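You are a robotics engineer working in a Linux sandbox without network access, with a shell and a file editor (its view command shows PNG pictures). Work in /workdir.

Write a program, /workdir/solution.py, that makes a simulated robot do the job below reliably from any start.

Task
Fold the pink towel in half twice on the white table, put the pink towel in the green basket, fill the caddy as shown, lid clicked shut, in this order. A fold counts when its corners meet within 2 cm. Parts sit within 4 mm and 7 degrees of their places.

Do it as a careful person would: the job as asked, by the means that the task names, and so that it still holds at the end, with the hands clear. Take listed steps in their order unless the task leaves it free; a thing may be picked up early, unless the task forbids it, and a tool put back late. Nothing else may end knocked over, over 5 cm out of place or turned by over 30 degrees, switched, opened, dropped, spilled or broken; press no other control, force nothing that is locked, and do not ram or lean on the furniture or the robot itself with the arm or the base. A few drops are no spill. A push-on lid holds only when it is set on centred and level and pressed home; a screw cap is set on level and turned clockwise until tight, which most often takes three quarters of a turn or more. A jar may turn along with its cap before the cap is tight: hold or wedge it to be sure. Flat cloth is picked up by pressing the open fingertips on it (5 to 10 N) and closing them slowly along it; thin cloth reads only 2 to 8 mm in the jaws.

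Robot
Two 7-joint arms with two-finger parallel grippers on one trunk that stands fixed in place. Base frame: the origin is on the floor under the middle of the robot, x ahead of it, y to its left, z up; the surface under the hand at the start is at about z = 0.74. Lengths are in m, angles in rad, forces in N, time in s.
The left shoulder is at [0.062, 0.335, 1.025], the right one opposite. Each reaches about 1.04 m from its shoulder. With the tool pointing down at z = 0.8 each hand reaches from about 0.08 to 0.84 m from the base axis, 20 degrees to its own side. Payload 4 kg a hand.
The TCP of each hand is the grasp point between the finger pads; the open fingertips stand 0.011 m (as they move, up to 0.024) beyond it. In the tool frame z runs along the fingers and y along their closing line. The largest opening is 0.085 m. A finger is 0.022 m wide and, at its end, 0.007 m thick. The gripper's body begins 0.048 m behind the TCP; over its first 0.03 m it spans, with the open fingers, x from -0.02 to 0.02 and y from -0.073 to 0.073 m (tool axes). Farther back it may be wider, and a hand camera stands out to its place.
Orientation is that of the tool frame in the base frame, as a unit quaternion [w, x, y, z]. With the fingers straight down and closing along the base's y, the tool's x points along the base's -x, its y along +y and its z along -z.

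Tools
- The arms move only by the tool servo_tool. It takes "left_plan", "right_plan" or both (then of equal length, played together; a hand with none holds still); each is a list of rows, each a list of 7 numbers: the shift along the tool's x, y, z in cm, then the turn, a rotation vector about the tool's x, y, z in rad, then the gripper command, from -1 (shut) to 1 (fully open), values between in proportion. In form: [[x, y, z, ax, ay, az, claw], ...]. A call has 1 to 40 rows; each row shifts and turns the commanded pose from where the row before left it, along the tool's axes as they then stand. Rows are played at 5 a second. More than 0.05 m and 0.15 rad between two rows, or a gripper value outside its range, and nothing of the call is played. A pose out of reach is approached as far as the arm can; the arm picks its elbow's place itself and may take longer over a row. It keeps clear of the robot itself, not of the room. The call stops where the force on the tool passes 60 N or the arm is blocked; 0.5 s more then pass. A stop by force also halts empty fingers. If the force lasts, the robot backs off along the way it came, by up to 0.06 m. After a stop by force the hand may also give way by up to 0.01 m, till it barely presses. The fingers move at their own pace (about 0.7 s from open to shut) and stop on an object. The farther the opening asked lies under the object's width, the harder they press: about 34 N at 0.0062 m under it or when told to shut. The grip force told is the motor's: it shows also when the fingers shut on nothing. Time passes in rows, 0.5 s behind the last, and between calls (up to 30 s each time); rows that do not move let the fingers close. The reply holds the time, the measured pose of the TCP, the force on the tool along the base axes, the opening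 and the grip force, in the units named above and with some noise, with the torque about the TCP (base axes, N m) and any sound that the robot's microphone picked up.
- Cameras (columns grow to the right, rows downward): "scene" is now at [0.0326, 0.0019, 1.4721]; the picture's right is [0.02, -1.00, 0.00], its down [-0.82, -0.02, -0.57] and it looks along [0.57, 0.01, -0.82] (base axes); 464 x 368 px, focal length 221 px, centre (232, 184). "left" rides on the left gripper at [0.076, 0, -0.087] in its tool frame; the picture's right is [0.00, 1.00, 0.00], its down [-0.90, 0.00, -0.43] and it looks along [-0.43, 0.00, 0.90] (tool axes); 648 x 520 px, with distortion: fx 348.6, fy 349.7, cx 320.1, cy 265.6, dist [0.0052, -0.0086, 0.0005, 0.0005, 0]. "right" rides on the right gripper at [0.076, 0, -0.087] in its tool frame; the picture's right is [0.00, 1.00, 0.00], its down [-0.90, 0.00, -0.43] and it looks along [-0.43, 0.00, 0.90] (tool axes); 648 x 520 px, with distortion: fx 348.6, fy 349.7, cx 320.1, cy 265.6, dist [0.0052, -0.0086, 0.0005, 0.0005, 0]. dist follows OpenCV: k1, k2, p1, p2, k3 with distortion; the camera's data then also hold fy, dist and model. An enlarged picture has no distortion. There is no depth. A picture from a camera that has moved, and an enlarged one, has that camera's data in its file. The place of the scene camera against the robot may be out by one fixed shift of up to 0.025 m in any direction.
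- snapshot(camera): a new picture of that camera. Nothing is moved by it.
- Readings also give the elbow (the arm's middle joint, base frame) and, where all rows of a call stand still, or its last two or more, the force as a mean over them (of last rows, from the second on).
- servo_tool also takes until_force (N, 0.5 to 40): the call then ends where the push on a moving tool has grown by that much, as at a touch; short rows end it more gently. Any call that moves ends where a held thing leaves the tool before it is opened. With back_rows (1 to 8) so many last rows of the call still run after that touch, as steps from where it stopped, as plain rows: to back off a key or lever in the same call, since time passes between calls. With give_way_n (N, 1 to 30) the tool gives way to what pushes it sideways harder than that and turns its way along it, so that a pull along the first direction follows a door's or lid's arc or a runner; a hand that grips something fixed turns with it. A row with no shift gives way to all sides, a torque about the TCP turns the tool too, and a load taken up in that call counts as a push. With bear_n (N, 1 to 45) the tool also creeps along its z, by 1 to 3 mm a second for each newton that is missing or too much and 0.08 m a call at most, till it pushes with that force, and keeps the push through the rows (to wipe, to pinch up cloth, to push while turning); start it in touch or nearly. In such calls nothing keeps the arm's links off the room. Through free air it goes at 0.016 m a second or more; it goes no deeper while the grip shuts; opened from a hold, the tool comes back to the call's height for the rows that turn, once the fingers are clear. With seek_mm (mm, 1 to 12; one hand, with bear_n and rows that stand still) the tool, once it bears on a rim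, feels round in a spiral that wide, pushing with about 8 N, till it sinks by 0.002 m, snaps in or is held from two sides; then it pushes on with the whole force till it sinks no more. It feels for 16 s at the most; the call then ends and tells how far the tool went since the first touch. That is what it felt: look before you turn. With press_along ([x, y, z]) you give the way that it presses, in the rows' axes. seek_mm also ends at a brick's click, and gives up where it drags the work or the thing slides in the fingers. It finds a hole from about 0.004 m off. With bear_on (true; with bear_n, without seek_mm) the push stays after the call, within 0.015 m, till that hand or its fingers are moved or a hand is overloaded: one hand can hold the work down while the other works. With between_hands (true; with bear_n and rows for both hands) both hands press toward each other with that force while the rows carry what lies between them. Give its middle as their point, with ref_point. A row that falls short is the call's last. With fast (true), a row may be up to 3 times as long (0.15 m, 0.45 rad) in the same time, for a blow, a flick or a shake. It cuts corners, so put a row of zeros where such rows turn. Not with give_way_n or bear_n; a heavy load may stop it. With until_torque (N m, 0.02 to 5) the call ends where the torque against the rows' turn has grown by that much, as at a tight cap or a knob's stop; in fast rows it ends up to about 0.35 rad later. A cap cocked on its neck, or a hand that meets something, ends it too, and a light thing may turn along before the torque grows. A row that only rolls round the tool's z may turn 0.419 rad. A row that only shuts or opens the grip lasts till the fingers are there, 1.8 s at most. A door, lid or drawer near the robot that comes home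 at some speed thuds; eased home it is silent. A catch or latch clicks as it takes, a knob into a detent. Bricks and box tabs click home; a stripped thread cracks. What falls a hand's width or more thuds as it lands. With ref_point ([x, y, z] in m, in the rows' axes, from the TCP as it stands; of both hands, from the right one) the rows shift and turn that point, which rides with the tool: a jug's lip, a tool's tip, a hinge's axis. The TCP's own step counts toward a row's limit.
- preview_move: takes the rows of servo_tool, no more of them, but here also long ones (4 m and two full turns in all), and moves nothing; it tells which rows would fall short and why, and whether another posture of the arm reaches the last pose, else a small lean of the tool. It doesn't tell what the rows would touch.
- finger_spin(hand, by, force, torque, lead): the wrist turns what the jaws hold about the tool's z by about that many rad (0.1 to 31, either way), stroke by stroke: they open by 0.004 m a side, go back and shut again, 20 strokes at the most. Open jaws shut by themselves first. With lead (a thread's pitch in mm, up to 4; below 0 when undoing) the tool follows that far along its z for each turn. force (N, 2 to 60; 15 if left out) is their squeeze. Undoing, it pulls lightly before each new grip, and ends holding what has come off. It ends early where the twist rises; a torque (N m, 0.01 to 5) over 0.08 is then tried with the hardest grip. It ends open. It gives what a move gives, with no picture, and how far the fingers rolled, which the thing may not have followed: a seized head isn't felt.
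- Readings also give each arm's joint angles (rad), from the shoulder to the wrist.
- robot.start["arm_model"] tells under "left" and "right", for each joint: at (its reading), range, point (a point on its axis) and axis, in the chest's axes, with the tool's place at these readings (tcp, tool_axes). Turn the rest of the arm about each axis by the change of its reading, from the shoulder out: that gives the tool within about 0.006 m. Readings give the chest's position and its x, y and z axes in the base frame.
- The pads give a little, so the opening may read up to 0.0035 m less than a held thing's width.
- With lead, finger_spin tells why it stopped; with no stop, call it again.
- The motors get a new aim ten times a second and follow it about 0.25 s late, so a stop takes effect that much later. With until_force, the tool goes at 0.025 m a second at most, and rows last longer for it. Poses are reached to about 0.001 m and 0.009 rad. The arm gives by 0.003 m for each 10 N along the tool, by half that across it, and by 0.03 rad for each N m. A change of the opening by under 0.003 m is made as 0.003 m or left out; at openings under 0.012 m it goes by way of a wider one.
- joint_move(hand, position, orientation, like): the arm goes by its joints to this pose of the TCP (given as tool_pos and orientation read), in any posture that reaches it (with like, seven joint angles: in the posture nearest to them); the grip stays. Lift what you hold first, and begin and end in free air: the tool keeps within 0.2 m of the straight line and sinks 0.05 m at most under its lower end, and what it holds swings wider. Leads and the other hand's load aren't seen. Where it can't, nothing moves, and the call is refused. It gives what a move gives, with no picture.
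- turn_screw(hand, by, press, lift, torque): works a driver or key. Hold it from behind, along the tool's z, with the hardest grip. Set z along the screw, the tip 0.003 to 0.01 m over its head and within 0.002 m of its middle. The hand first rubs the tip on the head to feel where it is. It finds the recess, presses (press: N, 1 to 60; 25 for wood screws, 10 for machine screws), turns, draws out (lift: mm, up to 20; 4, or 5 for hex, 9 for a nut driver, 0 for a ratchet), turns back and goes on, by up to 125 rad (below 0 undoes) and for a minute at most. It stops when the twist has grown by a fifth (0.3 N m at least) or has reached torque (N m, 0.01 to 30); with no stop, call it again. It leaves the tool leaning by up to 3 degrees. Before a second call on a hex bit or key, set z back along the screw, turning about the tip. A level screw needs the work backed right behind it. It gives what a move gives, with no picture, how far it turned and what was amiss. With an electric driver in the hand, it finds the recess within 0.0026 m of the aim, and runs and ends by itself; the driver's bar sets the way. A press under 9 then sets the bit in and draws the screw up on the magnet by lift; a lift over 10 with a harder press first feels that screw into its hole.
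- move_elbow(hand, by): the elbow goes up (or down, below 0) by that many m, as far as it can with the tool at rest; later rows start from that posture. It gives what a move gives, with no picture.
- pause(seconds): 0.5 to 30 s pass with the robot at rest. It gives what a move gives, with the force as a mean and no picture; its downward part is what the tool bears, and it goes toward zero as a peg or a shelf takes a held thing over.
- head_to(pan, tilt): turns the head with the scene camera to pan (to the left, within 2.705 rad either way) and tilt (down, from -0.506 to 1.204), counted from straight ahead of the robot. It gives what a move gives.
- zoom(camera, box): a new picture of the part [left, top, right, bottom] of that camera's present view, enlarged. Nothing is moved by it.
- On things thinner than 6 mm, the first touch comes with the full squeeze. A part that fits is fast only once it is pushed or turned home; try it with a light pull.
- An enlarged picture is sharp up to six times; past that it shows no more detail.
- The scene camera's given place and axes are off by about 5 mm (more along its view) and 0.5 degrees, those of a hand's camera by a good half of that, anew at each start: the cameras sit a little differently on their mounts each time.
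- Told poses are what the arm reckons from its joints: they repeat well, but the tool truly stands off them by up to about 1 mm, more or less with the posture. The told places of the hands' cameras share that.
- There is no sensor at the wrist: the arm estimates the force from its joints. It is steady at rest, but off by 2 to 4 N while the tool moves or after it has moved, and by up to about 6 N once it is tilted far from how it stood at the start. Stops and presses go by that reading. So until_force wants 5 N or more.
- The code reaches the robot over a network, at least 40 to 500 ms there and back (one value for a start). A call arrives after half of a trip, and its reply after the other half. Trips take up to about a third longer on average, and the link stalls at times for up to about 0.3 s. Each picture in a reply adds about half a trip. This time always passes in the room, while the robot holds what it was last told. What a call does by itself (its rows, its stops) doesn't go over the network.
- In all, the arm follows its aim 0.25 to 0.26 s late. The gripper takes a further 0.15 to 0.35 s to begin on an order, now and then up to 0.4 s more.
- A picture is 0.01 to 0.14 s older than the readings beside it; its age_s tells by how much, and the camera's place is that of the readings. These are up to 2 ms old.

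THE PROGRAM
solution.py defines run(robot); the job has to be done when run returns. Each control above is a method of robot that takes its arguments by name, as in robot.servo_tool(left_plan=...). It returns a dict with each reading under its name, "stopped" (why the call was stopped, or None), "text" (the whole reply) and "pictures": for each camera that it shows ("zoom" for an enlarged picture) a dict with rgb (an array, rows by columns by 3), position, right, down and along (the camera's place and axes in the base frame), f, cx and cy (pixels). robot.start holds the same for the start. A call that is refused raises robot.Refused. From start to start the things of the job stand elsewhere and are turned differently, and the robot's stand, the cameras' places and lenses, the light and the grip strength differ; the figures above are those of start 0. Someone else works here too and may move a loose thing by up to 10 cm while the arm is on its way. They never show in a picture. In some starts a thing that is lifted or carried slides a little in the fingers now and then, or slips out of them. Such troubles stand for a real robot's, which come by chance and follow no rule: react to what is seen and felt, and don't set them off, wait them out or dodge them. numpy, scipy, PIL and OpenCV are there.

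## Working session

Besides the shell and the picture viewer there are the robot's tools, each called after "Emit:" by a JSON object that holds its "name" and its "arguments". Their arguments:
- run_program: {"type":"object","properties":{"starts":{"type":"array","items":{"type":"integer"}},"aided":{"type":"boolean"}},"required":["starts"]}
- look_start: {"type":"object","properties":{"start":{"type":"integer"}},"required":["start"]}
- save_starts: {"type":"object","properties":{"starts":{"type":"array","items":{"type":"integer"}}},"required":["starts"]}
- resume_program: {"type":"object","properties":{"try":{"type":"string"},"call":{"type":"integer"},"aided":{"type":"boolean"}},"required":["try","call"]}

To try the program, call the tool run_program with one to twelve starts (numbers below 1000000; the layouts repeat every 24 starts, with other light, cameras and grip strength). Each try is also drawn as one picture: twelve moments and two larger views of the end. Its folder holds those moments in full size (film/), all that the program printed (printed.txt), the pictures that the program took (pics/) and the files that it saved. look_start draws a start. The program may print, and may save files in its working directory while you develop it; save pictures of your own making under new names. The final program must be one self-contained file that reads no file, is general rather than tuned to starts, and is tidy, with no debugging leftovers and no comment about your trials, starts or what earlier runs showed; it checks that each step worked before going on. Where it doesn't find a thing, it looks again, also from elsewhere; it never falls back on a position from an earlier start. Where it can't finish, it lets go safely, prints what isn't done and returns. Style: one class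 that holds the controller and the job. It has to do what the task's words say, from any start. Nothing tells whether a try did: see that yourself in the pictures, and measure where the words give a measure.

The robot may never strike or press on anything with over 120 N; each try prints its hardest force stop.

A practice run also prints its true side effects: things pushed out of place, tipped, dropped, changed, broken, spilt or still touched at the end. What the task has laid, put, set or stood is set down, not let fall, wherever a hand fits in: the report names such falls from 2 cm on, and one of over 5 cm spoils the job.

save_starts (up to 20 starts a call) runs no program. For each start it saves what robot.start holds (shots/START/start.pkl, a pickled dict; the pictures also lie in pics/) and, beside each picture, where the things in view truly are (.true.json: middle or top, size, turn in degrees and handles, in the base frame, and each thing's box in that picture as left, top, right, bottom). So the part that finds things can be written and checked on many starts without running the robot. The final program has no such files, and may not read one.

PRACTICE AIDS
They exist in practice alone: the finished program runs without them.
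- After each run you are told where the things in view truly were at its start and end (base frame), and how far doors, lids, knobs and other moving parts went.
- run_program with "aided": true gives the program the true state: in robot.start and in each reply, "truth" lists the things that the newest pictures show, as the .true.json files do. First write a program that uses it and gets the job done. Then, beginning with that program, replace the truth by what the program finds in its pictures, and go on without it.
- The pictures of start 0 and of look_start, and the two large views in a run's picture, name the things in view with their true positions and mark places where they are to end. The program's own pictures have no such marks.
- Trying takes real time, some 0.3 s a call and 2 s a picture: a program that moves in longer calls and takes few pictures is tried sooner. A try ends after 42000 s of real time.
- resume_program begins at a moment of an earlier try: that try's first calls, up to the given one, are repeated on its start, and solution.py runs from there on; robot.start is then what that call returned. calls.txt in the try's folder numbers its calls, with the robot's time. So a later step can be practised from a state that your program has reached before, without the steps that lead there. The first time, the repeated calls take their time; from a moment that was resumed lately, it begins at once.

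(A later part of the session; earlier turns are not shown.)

View /workdir/tmp/m.png

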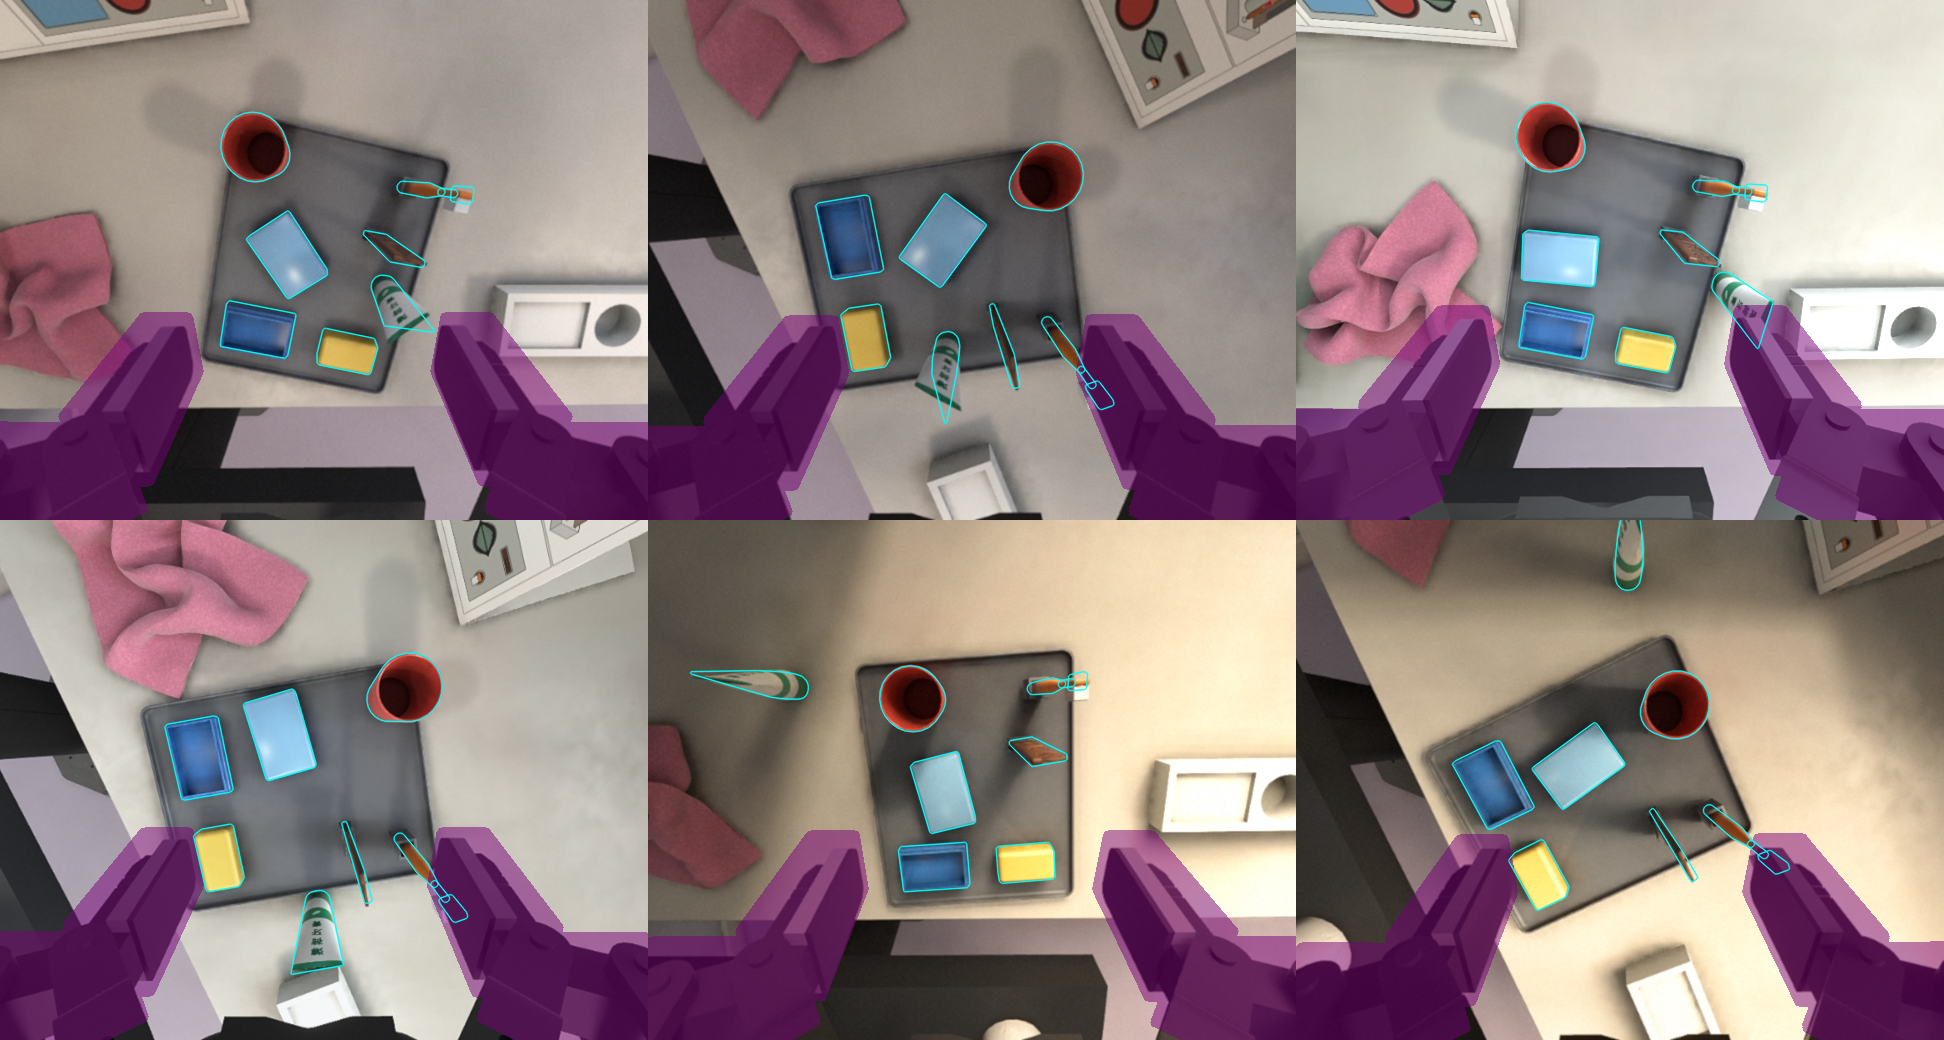

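```bash
cd /workdir && ls && ls src dev tmp runs && cat dev/build.sh && cat src/a_head.py src/b1_view.py src/b2_things.py
```

```text
__pycache__
dev
pics
runs
shots
solution.py
src
start0
tmp
dev:
build.sh
cl.py
cl2.py
dbg.py
e1.py
e2.py
e3.py
e4.py
e5.py
e6.py
e7.py
e8.py
e9.py
f1.py
f2.py
lib.py
mk.sh

runs:
003_start1
004_start19
005_start0
005_start13
005_start19
005_start21
006_start21
007_start115
007_start139
007_start163
007_start187
007_start19
007_start43
007_start67
007_start91
008_start1
008_start11
008_start16
008_start20
008_start5
008_start9
009_start1
009_start115
009_start139
009_start163
009_start18
009_start187
009_start20
009_start211
009_start235
009_start259
009_start9
009_start91
010_start9
011_start9
012_start9
013_start9
014_start9
015_start0
015_start10
015_start12
015_start13
015_start19
015_start2
015_start21
015_start5
016_start19
016_start24
016_start26
016_start34
016_start36
016_start43
016_start45
016_start5
017_start13

src:
a_head.py
b1_view.py
b2_things.py
b3_see.py
c_motion.py

tmp:
a.png
b.png
crop.py
lib.py
m.png
mont.py
mounts.pkl
stats.py
t1.py
t2.py
t3.py
t4.py
truth.py
zone.py
#!/bin/bash
cd /workdir; if [ $# -gt 0 ]; then (cat src/[a-y]*_*.py dev/dbg.py; echo "TAG='$(date +%s)'"; cat "$@") > solution.py; else cat src/*.py > solution.py; fi; python3 -m py_compile solution.py
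"""Folds the pink towel twice, puts it into the green basket and fills the wash caddy."""
import math
from types import SimpleNamespace

import cv2
import numpy as np
from scipy import ndimage, optimize
from scipy.spatial.transform import Rotation

HANDS = ("left", "right")
OTHER = {"left": "right", "right": "left"}
SIDE = {"left": 1.0, "right": -1.0}
UP = np.array([0.0, 0.0, 1.0])

# The robot.
FULL_OPENING = 0.085
WRIST_TO_TCP = 0.3095
ARM_REACH = 0.715
CAMERA_PLACE = np.array([0.076, 0.0, -0.087])
CAMERA_LEAN = 0.445
TRAVEL_Z = 1.0


def unit(v):
    v = np.asarray(v, float)
    return v / max(np.linalg.norm(v), 1e-12)


def wrap(angle, period=2 * math.pi):
    return (angle + period / 2) % period - period / 2


def heading(v):
    return math.atan2(v[1], v[0])


def way(angle):
    return np.array([math.cos(angle), math.sin(angle)])


def across(v):
    return np.array([-v[1], v[0]])


def at(xy, z):
    return np.array([xy[0], xy[1], z], float)


def turn(vector):
    return Rotation.from_rotvec(vector).as_matrix()


def turn_vector(matrix):
    return Rotation.from_matrix(matrix).as_rotvec()


def tool_axes(yaw, lean=(0.0, 0.0)):
    """A downward tool whose camera stands out towards yaw; lean swings the fingers that way (rad)."""
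    return turn([lean[1], -lean[0], 0]) @ turn([0, 0, yaw]) @ np.diag([1.0, -1.0, -1.0])


def yaw_and_lean(axes):
    lean = unit(axes[:2, 2]) * math.acos(np.clip(-axes[2, 2], -1, 1))
    return heading((turn([-lean[1], lean[0], 0]) @ axes)[:, 0]), lean


def claw(opening):
    return float(np.clip(2 * opening / FULL_OPENING - 1, -1, 1))
def camera_axes(picture):
    return np.array([picture["right"], picture["down"], picture["along"]], float)


def lens(picture):
    matrix = np.array([[picture["f"], 0, picture["cx"]], [0, picture.get("fy", picture["f"]), picture["cy"]], [0, 0, 1]])
    return matrix, np.array(picture.get("dist", [0.0] * 5), float)


def project(picture, points):
    """Pixels of points of the base frame; what lies behind the camera falls far outside the picture."""
    local = (np.asarray(points, float) - picture["position"]) @ camera_axes(picture).T
    matrix, (k1, k2, p1, p2, k3) = lens(picture)
    x, y = (np.clip(local[..., i] / np.maximum(local[..., 2], 1e-4), -2, 2) for i in (0, 1))
    r2 = x * x + y * y
    radial = 1 + r2 * (k1 + r2 * (k2 + r2 * k3))
    x, y = (x * radial + 2 * p1 * x * y + p2 * (r2 + 2 * x * x), y * radial + p1 * (r2 + 2 * y * y) + 2 * p2 * x * y)
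    pixels = np.stack([x * matrix[0, 0] + matrix[0, 2], y * matrix[1, 1] + matrix[1, 2]], -1)
    pixels[(local[..., 2] < 0.01) | (r2 > 3)] = -1e4
    return pixels


def rays(picture, pixels):
    flat = cv2.undistortPoints(np.asarray(pixels, float).reshape(-1, 1, 2), *lens(picture)).reshape(-1, 2)
    return np.column_stack([flat, np.ones(len(flat))]) @ camera_axes(picture)


def on_plane(picture, pixels, z):
    lines = rays(picture, pixels)
    return picture["position"] + lines * ((z - picture["position"][2]) / np.minimum(lines[:, 2], -1e-3))[:, None]


def sample(image, pixels, outside=0):
    """The image's values at pixels (rows by columns by 2)."""
    pixels = np.asarray(pixels, np.float32)
    return cv2.remap(image, pixels[..., 0], pixels[..., 1], cv2.INTER_LINEAR, borderValue=(outside,) * 3)


def loft(rings):
    """Points round a convex body, from rings of (height, half length, half width, corner radius)."""
    angles = np.radians([quarter + step for quarter in (0, 90, 180, 270) for step in (0, 15, 30, 45, 60, 75, 90)])
    signs = np.repeat([[1, 1], [-1, 1], [-1, -1], [1, -1]], 7, axis=0)
    return np.vstack([np.column_stack([signs * [x - r, y - r] + r * np.column_stack([np.cos(angles), np.sin(angles)]),
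                                       np.full(len(angles), z)]) for z, x, y, r in rings])


def rounded_box(x, y, height, r):
    edge = [(0, r), (0.3 * r, 0.3 * r), (r, 0)]
    return loft([(z, x - inset, y - inset, r - inset) for rise, inset in edge for z in (rise, height - rise)])


def caddy_edges():
    """The edges of the caddy's top: points, the way from the top over the edge, and whether a hole lies there."""
    found = []
    for middle, half, hole in (((0, 0), CADDY[:2] / 2, 0), (PARTS["dish"].place, (0.0435, 0.0292), 0),
                               (PARTS["comb"].place, (0.0152, 0.0042), 1)):
        for side in (np.array([1, 0]), np.array([0, 1]), np.array([-1, 0]), np.array([0, -1])):
            length = abs(across(side) @ half) - 0.002
            for s in np.linspace(-length, length, int(length / (0.0015 if hole else 0.003)) + 1):
                found.append([*(middle + side * half + s * across(side)), CADDY[2], *(-side if hole else side), hole])
    for key, radius in (("mug", 0.0266), ("tube", 0.0162), ("brush", 0.0081)):
        for angle in np.linspace(0, 2 * math.pi, 14 + int(700 * radius), endpoint=False):
            found.append([*(PARTS[key].place + radius * way(angle)), CADDY[2], *-way(angle), 1])
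    found = np.array(found)
    return found[:, :3], np.column_stack([found[:, 3:5], np.zeros(len(found))]), found[:, 5] > 0


# Colours: the range of hue (degrees) and of saturation.
COLOURS = {"blue": (205, 226, 0.50, 2), "light blue": (172, 217, 0.17, 0.52), "yellow": (38, 66, 0.24, 2),
           "red": (-8, 10, 0.38, 2), "green": (95, 175, 0.22, 2), "brown": (7, 30, 0.22, 0.66),
           "orange": (14, 46, 0.36, 2), "pink": (-42, -7, 0.2, 0.7)}

# The parts in the leaflet's order, each in its own frame with the origin under its foot. pieces: convex bodies;
# core: points inside its coloured portion; cover: the share of its outline that has its colour; place: where it goes
# in the caddy's frame; rim and seat: the heights over the table at which its foot goes in and comes to rest;
# grip: the height of the fingertips over its foot, and its width there; turns: the turns that leave it the same.
PARTS = {
    "dish": SimpleNamespace(
        name="soap dish", colour="blue", cover=1.0, turns=2, place=np.array([-0.0717, 0.0]),
        rim=0.036, seat=0.030, grip=0.0075, width=0.056,
        pieces=[np.vstack([rounded_box(0.0425, 0.028, 0.0135, 0.003), loft([(0.0195, 0.040, 0.0255, 0.001)])])],
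        core=[(x, y, 0.012) for x in (-0.036, -0.012, 0.012, 0.036) for y in (-0.022, 0, 0.022)]),
    "soap": SimpleNamespace(
        name="soap", colour="yellow", cover=1.0, turns=2, place=np.array([-0.0717, 0.0]),
        rim=0.0495, seat=0.034, grip=0.0165, width=0.04,
        pieces=[rounded_box(0.034, 0.02, 0.027, 0.004)],
        core=[(x, y, 0.018) for x in (-0.029, 0, 0.029) for y in (-0.016, 0, 0.016)]),
    "lid": SimpleNamespace(
        name="lid", colour="light blue", cover=1.0, turns=2, place=np.array([-0.0717, 0.0]),
        rim=0.0495, seat=0.044, grip=0.004, width=0.056,
        pieces=[rounded_box(0.0425, 0.028, 0.023, 0.003)],
        core=[(x, y, 0.018) for x in (-0.037, -0.012, 0.012, 0.037) for y in (-0.023, 0, 0.023)]),
    "mug": SimpleNamespace(
        name="mug", colour="red", cover=1.0, turns=0, place=np.array([0.0092, 0.0]),
        rim=0.036, seat=0.006, grip=0.055, width=0.056,
        pieces=[loft([(z, r, r, r) for z, r in ((0, 0.022), (0.003, 0.0245), (0.088, 0.0285))])],
        core=[(*(0.021 * way(k * math.pi / 3)), z) for k in range(6) for z in (0.012, 0.078)]),
    "tube": SimpleNamespace(
        name="toothpaste", colour="green", cover=0.3, turns=2, place=np.array([0.0642, 0.0]),
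        rim=0.036, seat=0.006, grip=0.092, width=0.011,
        pieces=[loft([(0, 0.0135, 0.0118, 0.011), (0.002, 0.015, 0.0132, 0.0125), (0.022, 0.015, 0.0132, 0.0125),
                      (0.043, 0.016, 0.0122, 0.0122), (0.061, 0.0175, 0.0104, 0.0104), (0.124, 0.0225, 0.001, 0.001)])],
        core=[(*(0.011 * way(k * math.pi / 2)), z) for k in range(4) for z in (0.008, 0.052)]
        + [(x, 0, 0.121) for x in (-0.018, -0.006, 0.006, 0.018)]),
    "comb": SimpleNamespace(
        name="comb", colour="brown", cover=0.8, turns=1, place=np.array([0.103, 0.020]),
        rim=0.036, seat=0.006, grip=0.117, width=0.006,
        pieces=[rounded_box(0.014, 0.003, 0.15, 0.002)],
        core=[(x, 0, z) for x in (-0.01, 0, 0.01) for z in (0.045, 0.08, 0.11, 0.143)]),
    "brush": SimpleNamespace(
        name="toothbrush", colour="orange", cover=0.9, turns=1, place=np.array([0.1033, -0.018]),
        rim=0.036, seat=0.006, grip=0.146, width=0.011,
        pieces=[loft([(z, r, r, r) for z, r in ((0, 0.004), (0.004, 0.0065), (0.092, 0.0065), (0.126, 0.0028))]),
                loft([(z, 0.0028, 0.0028, 0.0028) for z in (0.126, 0.151)]),
                rounded_box(0.0054, 0.0028, 0.027, 0.002) + [0, 0, 0.151]],
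        core=[(0, 0, z) for z in (0.05, 0.065, 0.08, 0.095, 0.11, 0.13, 0.145)]),
}
TABLE_Z = 0.74
TRAY_Z = 0.744
CADDY = np.array([0.248, 0.078, 0.036])
CADDY_EDGES = caddy_edges()
```

```bash
cd /workdir && cat src/b3_see.py src/c_motion.py
```

```text
def remounted(picture, mount):
    """The picture with its camera shifted and turned, in the camera's own axes."""
    axes = camera_axes(picture)
    right, down, along = turn(mount[3:]) @ axes
    return {**picture, "position": picture["position"] + mount[:3] @ axes, "right": right, "down": down, "along": along}


def prepared(picture):
    """The picture, smoothed and with the light's colour taken out, and with nothing hidden yet."""
    raw = cv2.GaussianBlur(picture["rgb"].astype(np.float32), (0, 0), 0.8)
    some = raw[::4, ::4].reshape(-1, 3)
    grey = some[(some.max(1) > 70) & (some.max(1) < 250) & (some.min(1) > 0.68 * some.max(1))]
    cast = np.median(grey / grey.mean(1, keepdims=True), 0) if len(grey) > 100 else np.ones(3)
    burnt = np.clip((raw - 235) / 18, 0, 1)
    balanced = np.minimum(raw / cast + burnt * np.maximum(raw - raw / cast, 0), 255).astype(np.float32)
    return {**picture, "position": np.array(picture["position"], float), "smooth": raw, "tints": {},
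            "hsv": cv2.cvtColor(balanced / 255, cv2.COLOR_RGB2HSV), "open": np.ones(raw.shape[:2], np.float32)}


def tint(picture, colour):
    """How surely each pixel has a colour, from 0 to 1."""
    if colour not in picture["tints"]:
        first, last, palest, deepest = COLOURS[colour]
        hue, saturation, value = np.moveaxis(picture["hsv"], 2, 0)
        off = np.abs(wrap(hue - (first + last) / 2, 360)) - (last - first) / 2
        palest = palest * (1 - 0.55 * np.clip((value - 0.94) / 0.05, 0, 1))
        margin = np.minimum.reduce([-off / 5, (saturation - palest) / 0.08, (deepest - saturation) / 0.08,
                                    (saturation * value - 0.035) / 0.03])
        picture["tints"][colour] = np.clip(0.5 + margin, 0, 1).astype(np.float32)
    return picture["tints"][colour]


def placed(pose, points):
    return pose[0] + np.asarray(points, float) @ pose[1].T


def standing(xy, z, yaw):
    return at(xy, z), turn([0, 0, yaw])


def shadow(picture, bodies, margin=0):
    """The pixels that convex bodies (points of the base frame) cover."""
    mask = np.zeros(picture["open"].shape, np.uint8)
    for body in bodies:
        pixels = project(picture, body)
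        pixels = pixels[pixels[:, 0] > -5000]
        if len(pixels) > 2:
            hull = cv2.convexHull(np.round(pixels * 8).astype(np.int32))
            cv2.fillConvexPoly(mask, hull, 1, shift=3)
            if margin:
                cv2.polylines(mask, [hull], True, 1, 2 * margin, shift=3)
    return mask > 0


def hidden(picture, bodies, margin=4):
    return {**picture, "open": picture["open"] * ~shadow(picture, bodies, margin)}


def fingertip(opening):
    """How far the fingertips stand beyond the TCP."""
    return 0.011 + 0.92 * (math.sqrt(0.05714 ** 2 - (opening / 2 - 0.0049) ** 2) - 0.04304)


def block(xs, ys, zs):
    return np.array([(x, y, z) for x in xs for y in ys for z in zs], float)


def fingers(opening):
    """The gripper as convex bodies in the tool frame."""
    inner, tip = opening / 2, fingertip(opening)
    bodies = [block((-0.02, 0.02), (-0.04, 0.04), (-0.11, -0.069))]
    for side in (1, -1):
        bodies.append(block((-0.0115, 0.0115), (side * inner, side * (inner + 0.0145)), (tip - 0.04, tip)))
        bodies.append(np.vstack([block((-0.014, 0.014), (side * inner, side * (inner + 0.03)), [tip - 0.045]),
                                 block((-0.02, 0.02), (side * 0.006, side * 0.075), [-0.085]),
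                                 block((-0.014, 0.014), [side * (inner + 0.038)], [tip - 0.07])]))
    return bodies


def lattice(middle, half, cell):
    """The points of a level grid; its first index runs along x."""
    steps = [np.arange(-h, h + cell / 2, cell) for h in np.broadcast_to(half, 2)]
    return np.stack(np.meshgrid(middle[0] + steps[0], middle[1] + steps[1], indexing="ij"), -1)


def laid_out(picture, image, grid, z):
    """An image's values where the grid's points lie at a height."""
    return sample(image, project(picture, np.dstack([grid, np.full(grid.shape[:2], z)])))


def best_votes(grid, yaws, ballots, count):
    """The best places and yaws; ballots(yaw) gives maps over the grid, each with the offset at which it is read."""
    cell = grid[1, 0, 0] - grid[0, 0, 0]
    rows, columns = grid.shape[:2]
    best, best_yaw = np.full((rows, columns), -np.inf), np.zeros((rows, columns))
    for yaw in yaws:
        total = np.zeros((rows, columns), np.float32)
        for image, offset in ballots(yaw):
            i, j = (int(round(v / cell)) for v in offset[:2])
            if abs(i) < rows and abs(j) < columns:
                total[max(-i, 0):rows - max(i, 0), max(-j, 0):columns - max(j, 0)] += \
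                    image[max(i, 0):rows - max(-i, 0), max(j, 0):columns - max(-j, 0)]
        best_yaw[total > best] = yaw
        best = np.maximum(best, total)
    found = []
    for _ in range(count):
        peak = np.unravel_index(np.argmax(cv2.GaussianBlur(best, (0, 0), 0.6)), best.shape)
        found.append((grid[peak], best_yaw[peak], best[peak]))
        best = np.where(np.linalg.norm(grid - grid[peak], axis=2) < 0.025, 0, best)
    return found


def strongest_steps(picture, pixels, normals, reach, weigh):
    """For each pixel, how far along its normal the picture has an edge, and whether it has one at all."""
    steps = np.arange(-reach - 3, reach + 3.1, 0.5)
    lines = pixels[:, None] + steps[:, None] * normals[:, None]
    values = sample(picture["smooth"], lines)
    slope = np.linalg.norm(np.gradient(values, axis=1), axis=2)
    seen = ndimage.minimum_filter1d(sample(picture["open"], lines), 9, axis=1) > 0.99
    score = weigh(lines, values, slope) * seen * (slope >= ndimage.maximum_filter1d(slope, 3, axis=1))
    peak = 6 + np.argmax((score * np.exp(-0.7 * (steps / reach) ** 2))[:, 6:-6], axis=1)
    index = np.arange(len(pixels))
    before, here, after = (slope[index, peak + k] for k in (-1, 0, 1))
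    fraction = np.clip((after - before) / np.maximum(2 * (2 * here - before - after), 1e-6), -0.5, 0.5)
    return steps[peak] + 0.5 * fraction, score[index, peak] > 1, seen[:, len(steps) // 2]


def part_matches(part, picture, pose, reach):
    """Points on the part's outline, their normals in the picture, and where the picture has that edge."""
    points, normals = [], []
    for piece in part.pieces:
        pixels = project(picture, placed(pose, piece))
        ring = cv2.convexHull(pixels.astype(np.float32), returnPoints=False)[:, 0]
        sides = np.roll(pixels[ring], -1, 0) - pixels[ring]
        lengths = np.linalg.norm(sides, axis=1)
        ends = np.cumsum(lengths)
        along = np.linspace(0, ends[-1], int(np.clip(ends[-1] / 4, 12, 160)), endpoint=False)
        side = np.minimum(np.searchsorted(ends, along, side="right"), len(ring) - 1)
        share = ((ends[side] - along) / np.maximum(lengths[side], 1e-6))[:, None]
        points.append(share * piece[ring[side]] + (1 - share) * piece[np.roll(ring, -1)[side]])
        normals.append(sides[side, ::-1] * [1, -1] / np.maximum(lengths[side, None], 1e-6))
    points, normals = np.vstack(points), np.vstack(normals)
    pixels = project(picture, placed(pose, points))

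    def weigh(lines, values, slope):
        own = sample(tint(picture, part.colour), lines)
        return slope * np.clip(np.roll(own, 4, 1) - np.roll(own, -5, 1) - 0.25, 0, 1)

    off, found, seen = strongest_steps(picture, pixels, normals, reach, weigh)
    return points, normals, pixels + off[:, None] * normals, found, seen


def caddy_matches(picture, pose, reach):
    """Points on the edges of the caddy's top, their normals in the picture, and where the picture has that edge."""
    points, ways, hole = CADDY_EDGES
    pixels = project(picture, placed(pose, points))
    sides = project(picture, placed(pose, points + 0.001 * np.cross(UP, ways))) - pixels
    normals = sides[:, ::-1] * [-1, 1] / np.maximum(np.linalg.norm(sides, axis=1, keepdims=True), 1e-6)

    def weigh(lines, values, slope):
        light = np.log(values.mean(2) + 20)
        fall = np.roll(light, 2, 1) - np.roll(light, -2, 1)
        _, saturation, value = np.moveaxis(sample(picture["hsv"], lines), 2, 0)
        plain = ndimage.maximum_filter1d(saturation * np.minimum(value / 0.4, 1), 11, axis=1) < 0.3
        return plain * np.sqrt(np.clip(np.where(hole[:, None], fall, np.abs(fall)) / 0.03, 0, 9))

    off, found, seen = strongest_steps(picture, pixels, normals, reach, weigh)
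    return points, normals, pixels + off[:, None] * normals, found, seen


def fitted(pictures, matches, pose, doubt, pivot=None, mount_doubt=(0,) * 6, reaches=(10, 6, 3, 3)):
    """Moves a body till its edges lie on those of the pictures.

    doubt is how far the body may be off in each of three shifts and three turns about the pivot (a pose), and
    mount_doubt the same for the camera on its mount. Gives the pose, the mount, the share of the edge points in
    view that fit, and their number.
    """
    centre, frame = pivot or (pose[0], np.eye(3))
    doubt = np.array([*doubt, *mount_doubt], float)
    free = doubt > 0

    def guess(values):
        change = np.zeros(12)
        change[free] = values * doubt[free]
        swing = turn(frame @ change[3:6])
        return ((centre + frame @ change[:3] + swing @ (pose[0] - centre), swing @ pose[1]), change[6:],
                [remounted(picture, change[6:]) for picture in pictures] if free[6:].any() else pictures)

    def misses(values, edges):
        moved, _, views = guess(values)
        return np.concatenate([np.sum((project(view, placed(moved, points[found])) - pixels[found]) * normals[found], 1)
                               for view, (points, normals, pixels, found, _) in zip(views, edges)])

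    values = np.zeros(free.sum())
    for reach in reaches:
        moved, _, views = guess(values)
        edges = [matches(view, moved, reach) for view in views]
        for _ in range(4):
            miss = misses(values, edges)
            slopes = np.column_stack([(misses(values + 0.01 * step, edges) - miss) / 0.01 for step in np.eye(len(values))])
            weighted = slopes.T * 0.5 / (1 + (miss / (0.25 * reach)) ** 2)
            values = values - np.linalg.solve(weighted @ slopes + np.eye(len(values)), weighted @ miss + values)
    good = int(np.sum(np.abs(misses(values, edges)) < 1.3))
    return (*guess(values)[:2], good / max(sum(edge[4].sum() for edge in edges), 1), good)


def part_fit(part, pictures, pose, doubt, **options):
    return fitted(pictures, lambda *arguments: part_matches(part, *arguments), pose, doubt, **options)


def likeness(part, pictures, pose):
    """How much more of the part's colour lies within its outline than just outside of it, from 0 to about 1."""
    inside, outside, area, rim = 0.0, 0.0, 0.0, 0.0
    for picture in pictures:
        bodies = [placed(pose, piece) for piece in part.pieces]
        body = shadow(picture, bodies) * picture["open"]
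        ring = (shadow(picture, bodies, 7) & ~shadow(picture, bodies, 2)) * picture["open"]
        own = tint(picture, part.colour)
        inside, outside = inside + np.sum(body * own), outside + np.sum(ring * own)
        area, rim = area + body.sum(), rim + ring.sum()
    return min(inside / max(area, 150) / part.cover, 1.1) - 2 * outside / max(rim, 1)


def find_part(part, pictures, middle, half, foot=TRAY_Z, rest=np.eye(3)):
    """The pose of a part that stands (or rests as given) near a place, and how well the pictures bear it out."""
    grid = lattice(middle, half, 0.003)
    core = np.array(part.core) @ rest.T
    maps = {}
    for z in np.unique(core[:, 2].round(3)):
        seen = sum(laid_out(picture, picture["open"], grid, foot + z) for picture in pictures)
        own = sum(laid_out(picture, tint(picture, part.colour) * picture["open"], grid, foot + z) for picture in pictures)
        maps[z] = cv2.GaussianBlur((own / (seen + 0.3)).astype(np.float32), (0, 0), 0.7)
    span = 2 * math.pi if rest[2, 2] < 0.5 else math.pi * (part.turns > 0 and part is not PARTS["brush"])

    def ballots(yaw):
        return [(maps[point[2].round(3)], point) for point in core @ turn([0, 0, yaw]).T]

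    sway = 0.02 if part.turns == 1 else 0.0
    found = [(None, 0.0)]
    for xy, yaw, votes in best_votes(grid, np.arange(0, span + 0.01, math.pi / 18), ballots, 4):
        if votes > 0.15 * len(core):
            pose = part_fit(part, pictures, (at(xy, foot), turn([0, 0, yaw]) @ rest),
                            (0.004, 0.004, 0.002, sway, sway, 0.2 * (span > 0)), reaches=(8, 5, 3))[0]
            found.append((pose, likeness(part, pictures, pose)))
    return max(found, key=lambda candidate: candidate[1])


def find_caddy(pictures, middle, half, filled=()):
    """The pose of the caddy near a place, the share of its edge points in view that fit, and their number."""
    grid = lattice(middle, np.add(half, 0.13), 0.0025)
    falls = np.zeros((16, *grid.shape[:2]), np.float32)
    for picture in pictures:
        light = cv2.GaussianBlur(laid_out(picture, np.log(picture["smooth"].mean(2) + 20), grid, TABLE_Z + CADDY[2]),
                                 (0, 0), 0.6)
        plain = picture["open"] * (picture["hsv"][..., 1] * np.minimum(picture["hsv"][..., 2] / 0.4, 1) < 0.3)
        plain = cv2.erode(laid_out(picture, plain.astype(np.float32), grid, TABLE_Z + CADDY[2]), np.ones((3, 3))) > 0.9
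        along_x, along_y = np.gradient(-light)
        strength = plain * np.minimum(np.hypot(along_x, along_y) / 0.05, 1)
        for k in range(16):
            falls[k] += strength * np.maximum(np.cos(np.arctan2(along_y, along_x) - k * math.pi / 8), 0) ** 8
    falls = np.array([cv2.dilate(fall, np.ones((3, 3))) for fall in falls / len(pictures)])
    either = 0.5 * np.maximum(falls, np.roll(falls, 8, 0))
    contents = [(8 * np.mean([laid_out(picture, tint(picture, part.colour), grid, TABLE_Z + part.seat + z)
                              for picture in pictures], 0) / len(part.core), at(part.place, 0) + [x, y, 0])
                for part in (PARTS[key] for key in filled) for x, y, z in part.core]
    points, ways, hole = (values[::2] for values in CADDY_EDGES)

    def ballots(yaw):
        swing = turn([0, 0, yaw])
        bins = np.round((np.arctan2(ways[:, 1], ways[:, 0]) + yaw) * 8 / math.pi).astype(int) % 16
        return ([((falls if deep else either)[k], swing @ point) for point, k, deep in zip(points, bins, hole)]
                + [(image, swing @ point) for image, point in contents])

    found = []
    for xy, yaw, _ in best_votes(grid, np.radians(np.arange(0, 360, 3)), ballots, 3):
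        pose = standing(xy, TABLE_Z, yaw)
        found.append(caddy_fit(pictures, pose, filled))
    return max(found, key=lambda candidate: candidate[1] * candidate[2])


def seated(part, caddy):
    return placed(caddy, at(part.place, part.seat)), caddy[1]


def caddy_fit(pictures, pose, filled=(), reaches=(8, 5, 3, 3)):
    contents = [placed(seated(PARTS[key], pose), piece) for key in filled for piece in PARTS[key].pieces]
    pose, _, share, count = fitted([hidden(picture, contents) for picture in pictures], caddy_matches, pose,
                                   (0.005, 0.005, 0.0015, 0, 0, 0.05), reaches=reaches)
    return pose, share, count




class Job:
    """The controller of both arms and the job that they do."""

    def __init__(self, robot):
        self.robot = robot
        self.state = dict(robot.start)
        self.opening = {hand: FULL_OPENING for hand in HANDS}
        self.shoulder = {hand: np.array([0.06, 0.33 * SIDE[hand], self.state["chest position"][2]])
                         for hand in HANDS}

    # ------------------------------------------------------------------ motion

    def call(self, name, **arguments):
        reply = getattr(self.robot, name)(**arguments)
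        self.state.update(reply)
        return reply

    def pose(self, hand):
        w, x, y, z = self.state[hand + "_orientation"]
        return np.array(self.state[hand + "_tool_pos"]), Rotation.from_quat([x, y, z, w]).as_matrix()

    def gap(self, hand):
        return self.state[hand + "_opening"]

    def wrist_roll(self, hand, place, axes):
        """How far the last joint is from the middle of its range in a pose, with the elbow up."""
        wrist = place - WRIST_TO_TCP * axes[:, 2] - self.shoulder[hand]
        return wrap(yaw_and_lean(axes)[0] - heading(wrist))

    def spare_reach(self, hand, place, axes):
        return ARM_REACH - np.linalg.norm(place - WRIST_TO_TCP * axes[:, 2] - self.shoulder[hand])

    def lean_to_reach(self, hand, place, yaw, lean=(0.0, 0.0)):
        """The tool's axes, leant outward no more than the arm needs to get there."""
        outward = unit((place - self.shoulder[hand])[:2])
        for extra in np.arange(0, 1.0, 0.02):
            axes = tool_axes(yaw, np.add(lean, extra * outward))
            if self.spare_reach(hand, place, axes) > 0:
                break
        return axes

    def leg(self, hand, start, goal, roll):
        """Poses between two poses, as a function of 0..1, turning the way that the wrist allows."""
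        (yaw0, lean0), (yaw1, lean1) = yaw_and_lean(start[1]), yaw_and_lean(goal[1])
        swing = wrap(yaw1 - yaw0)
        end_roll = roll + swing + wrap(self.wrist_roll(hand, *goal) - self.wrist_roll(hand, *start) - swing)
        if abs(end_roll) > math.pi and abs(swing) > 0.5:
            swing -= math.copysign(2 * math.pi, end_roll)
            end_roll = wrap(end_roll)

        def between(s):
            return (start[0] + s * (goal[0] - start[0]),
                    tool_axes(yaw0 + s * swing, lean0 + s * (lean1 - lean0)))

        return between, math.hypot(swing, np.linalg.norm(lean1 - lean0)), end_roll

    def follow(self, paths, step=0.04, rows=1, rest=0, **options):
        """Leads the hands through their waypoints (place, axes, opening); None keeps a value."""
        plans = {hand: [] for hand in paths}
        now = {hand: (*self.pose(hand), self.opening[hand]) for hand in paths}
        roll = {hand: -SIDE[hand] * self.state[hand + "_joint angles"][6] for hand in paths}
        for waypoints in zip(*paths.values()):
            legs, count = {}, rows
            for hand, waypoint in zip(paths, waypoints):
                goal = [old if new is None else new for old, new in zip(now[hand], waypoint)]
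                between, angle, roll[hand] = self.leg(hand, now[hand][:2], goal[:2], roll[hand])
                count = max(count, math.ceil(np.linalg.norm(goal[0] - now[hand][0]) / step),
                            math.ceil(angle / 0.14))
                legs[hand] = between, now[hand][2], goal[2]
                now[hand] = goal
            for hand, (between, first, last) in legs.items():
                for i in range(count):
                    (place, axes), (next_place, next_axes) = between(i / count), between((i + 1) / count)
                    plans[hand].append([*(100 * axes.T @ (next_place - place)), *turn_vector(axes.T @ next_axes),
                                        claw(first + (last - first) * (i + 1) / count)])
        for plan in plans.values():
            plan += [[0.0] * 6 + plan[-1][6:]] * rest
        for first in range(0, len(next(iter(plans.values()))), 40):
            part = {hand: np.array(plan[first:first + 40]).tolist() for hand, plan in plans.items()}
            reply = self.call("servo_tool", **{hand + "_plan": plan for hand, plan in part.items()}, **options)
            for hand, plan in part.items():
                self.opening[hand] = (plan[-1][6] + 1) / 2 * FULL_OPENING
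            if reply["stopped"]:
                break
        return reply["stopped"]

    def move(self, hand, place=None, axes=None, opening=None, **options):
        return self.follow({hand: [(place, axes, opening)]}, **options)

    def shift(self, hand, by, **options):
        return self.move(hand, self.pose(hand)[0] + by, **options)

    def posture(self, hand, place, axes):
        """Joint angles that reach a pose with the elbow up."""
        wrist = place - WRIST_TO_TCP * axes[:, 2] - self.shoulder[hand]
        upper, lower = 0.4208, 0.3143
        span = min(np.linalg.norm(wrist), upper + lower - 0.002)
        bend = math.acos((span ** 2 - upper ** 2 - lower ** 2) / (2 * upper * lower))
        lift = math.acos(wrist[2] / np.linalg.norm(wrist)) - math.asin(lower * math.sin(bend) / span)
        dip = math.pi - lift - bend - float(yaw_and_lean(axes)[1] @ unit(wrist[:2]))
        return [-SIDE[hand] * heading(wrist), lift, 0.0, bend, 0.0, dip,
                -SIDE[hand] * self.wrist_roll(hand, place, axes)]

    def swing(self, hand, place, axes):
        """Goes by the joints to a pose in free air, and puts the elbow up."""
        x, y, z, w = Rotation.from_matrix(axes).as_quat()
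        try:
            self.call("joint_move", hand=hand, position=[float(v) for v in place],
                      orientation=[float(v) for v in (w, x, y, z)],
                      like=[float(v) for v in self.posture(hand, place, axes)])
        except self.robot.Refused:
            self.move(hand, place, axes)
```

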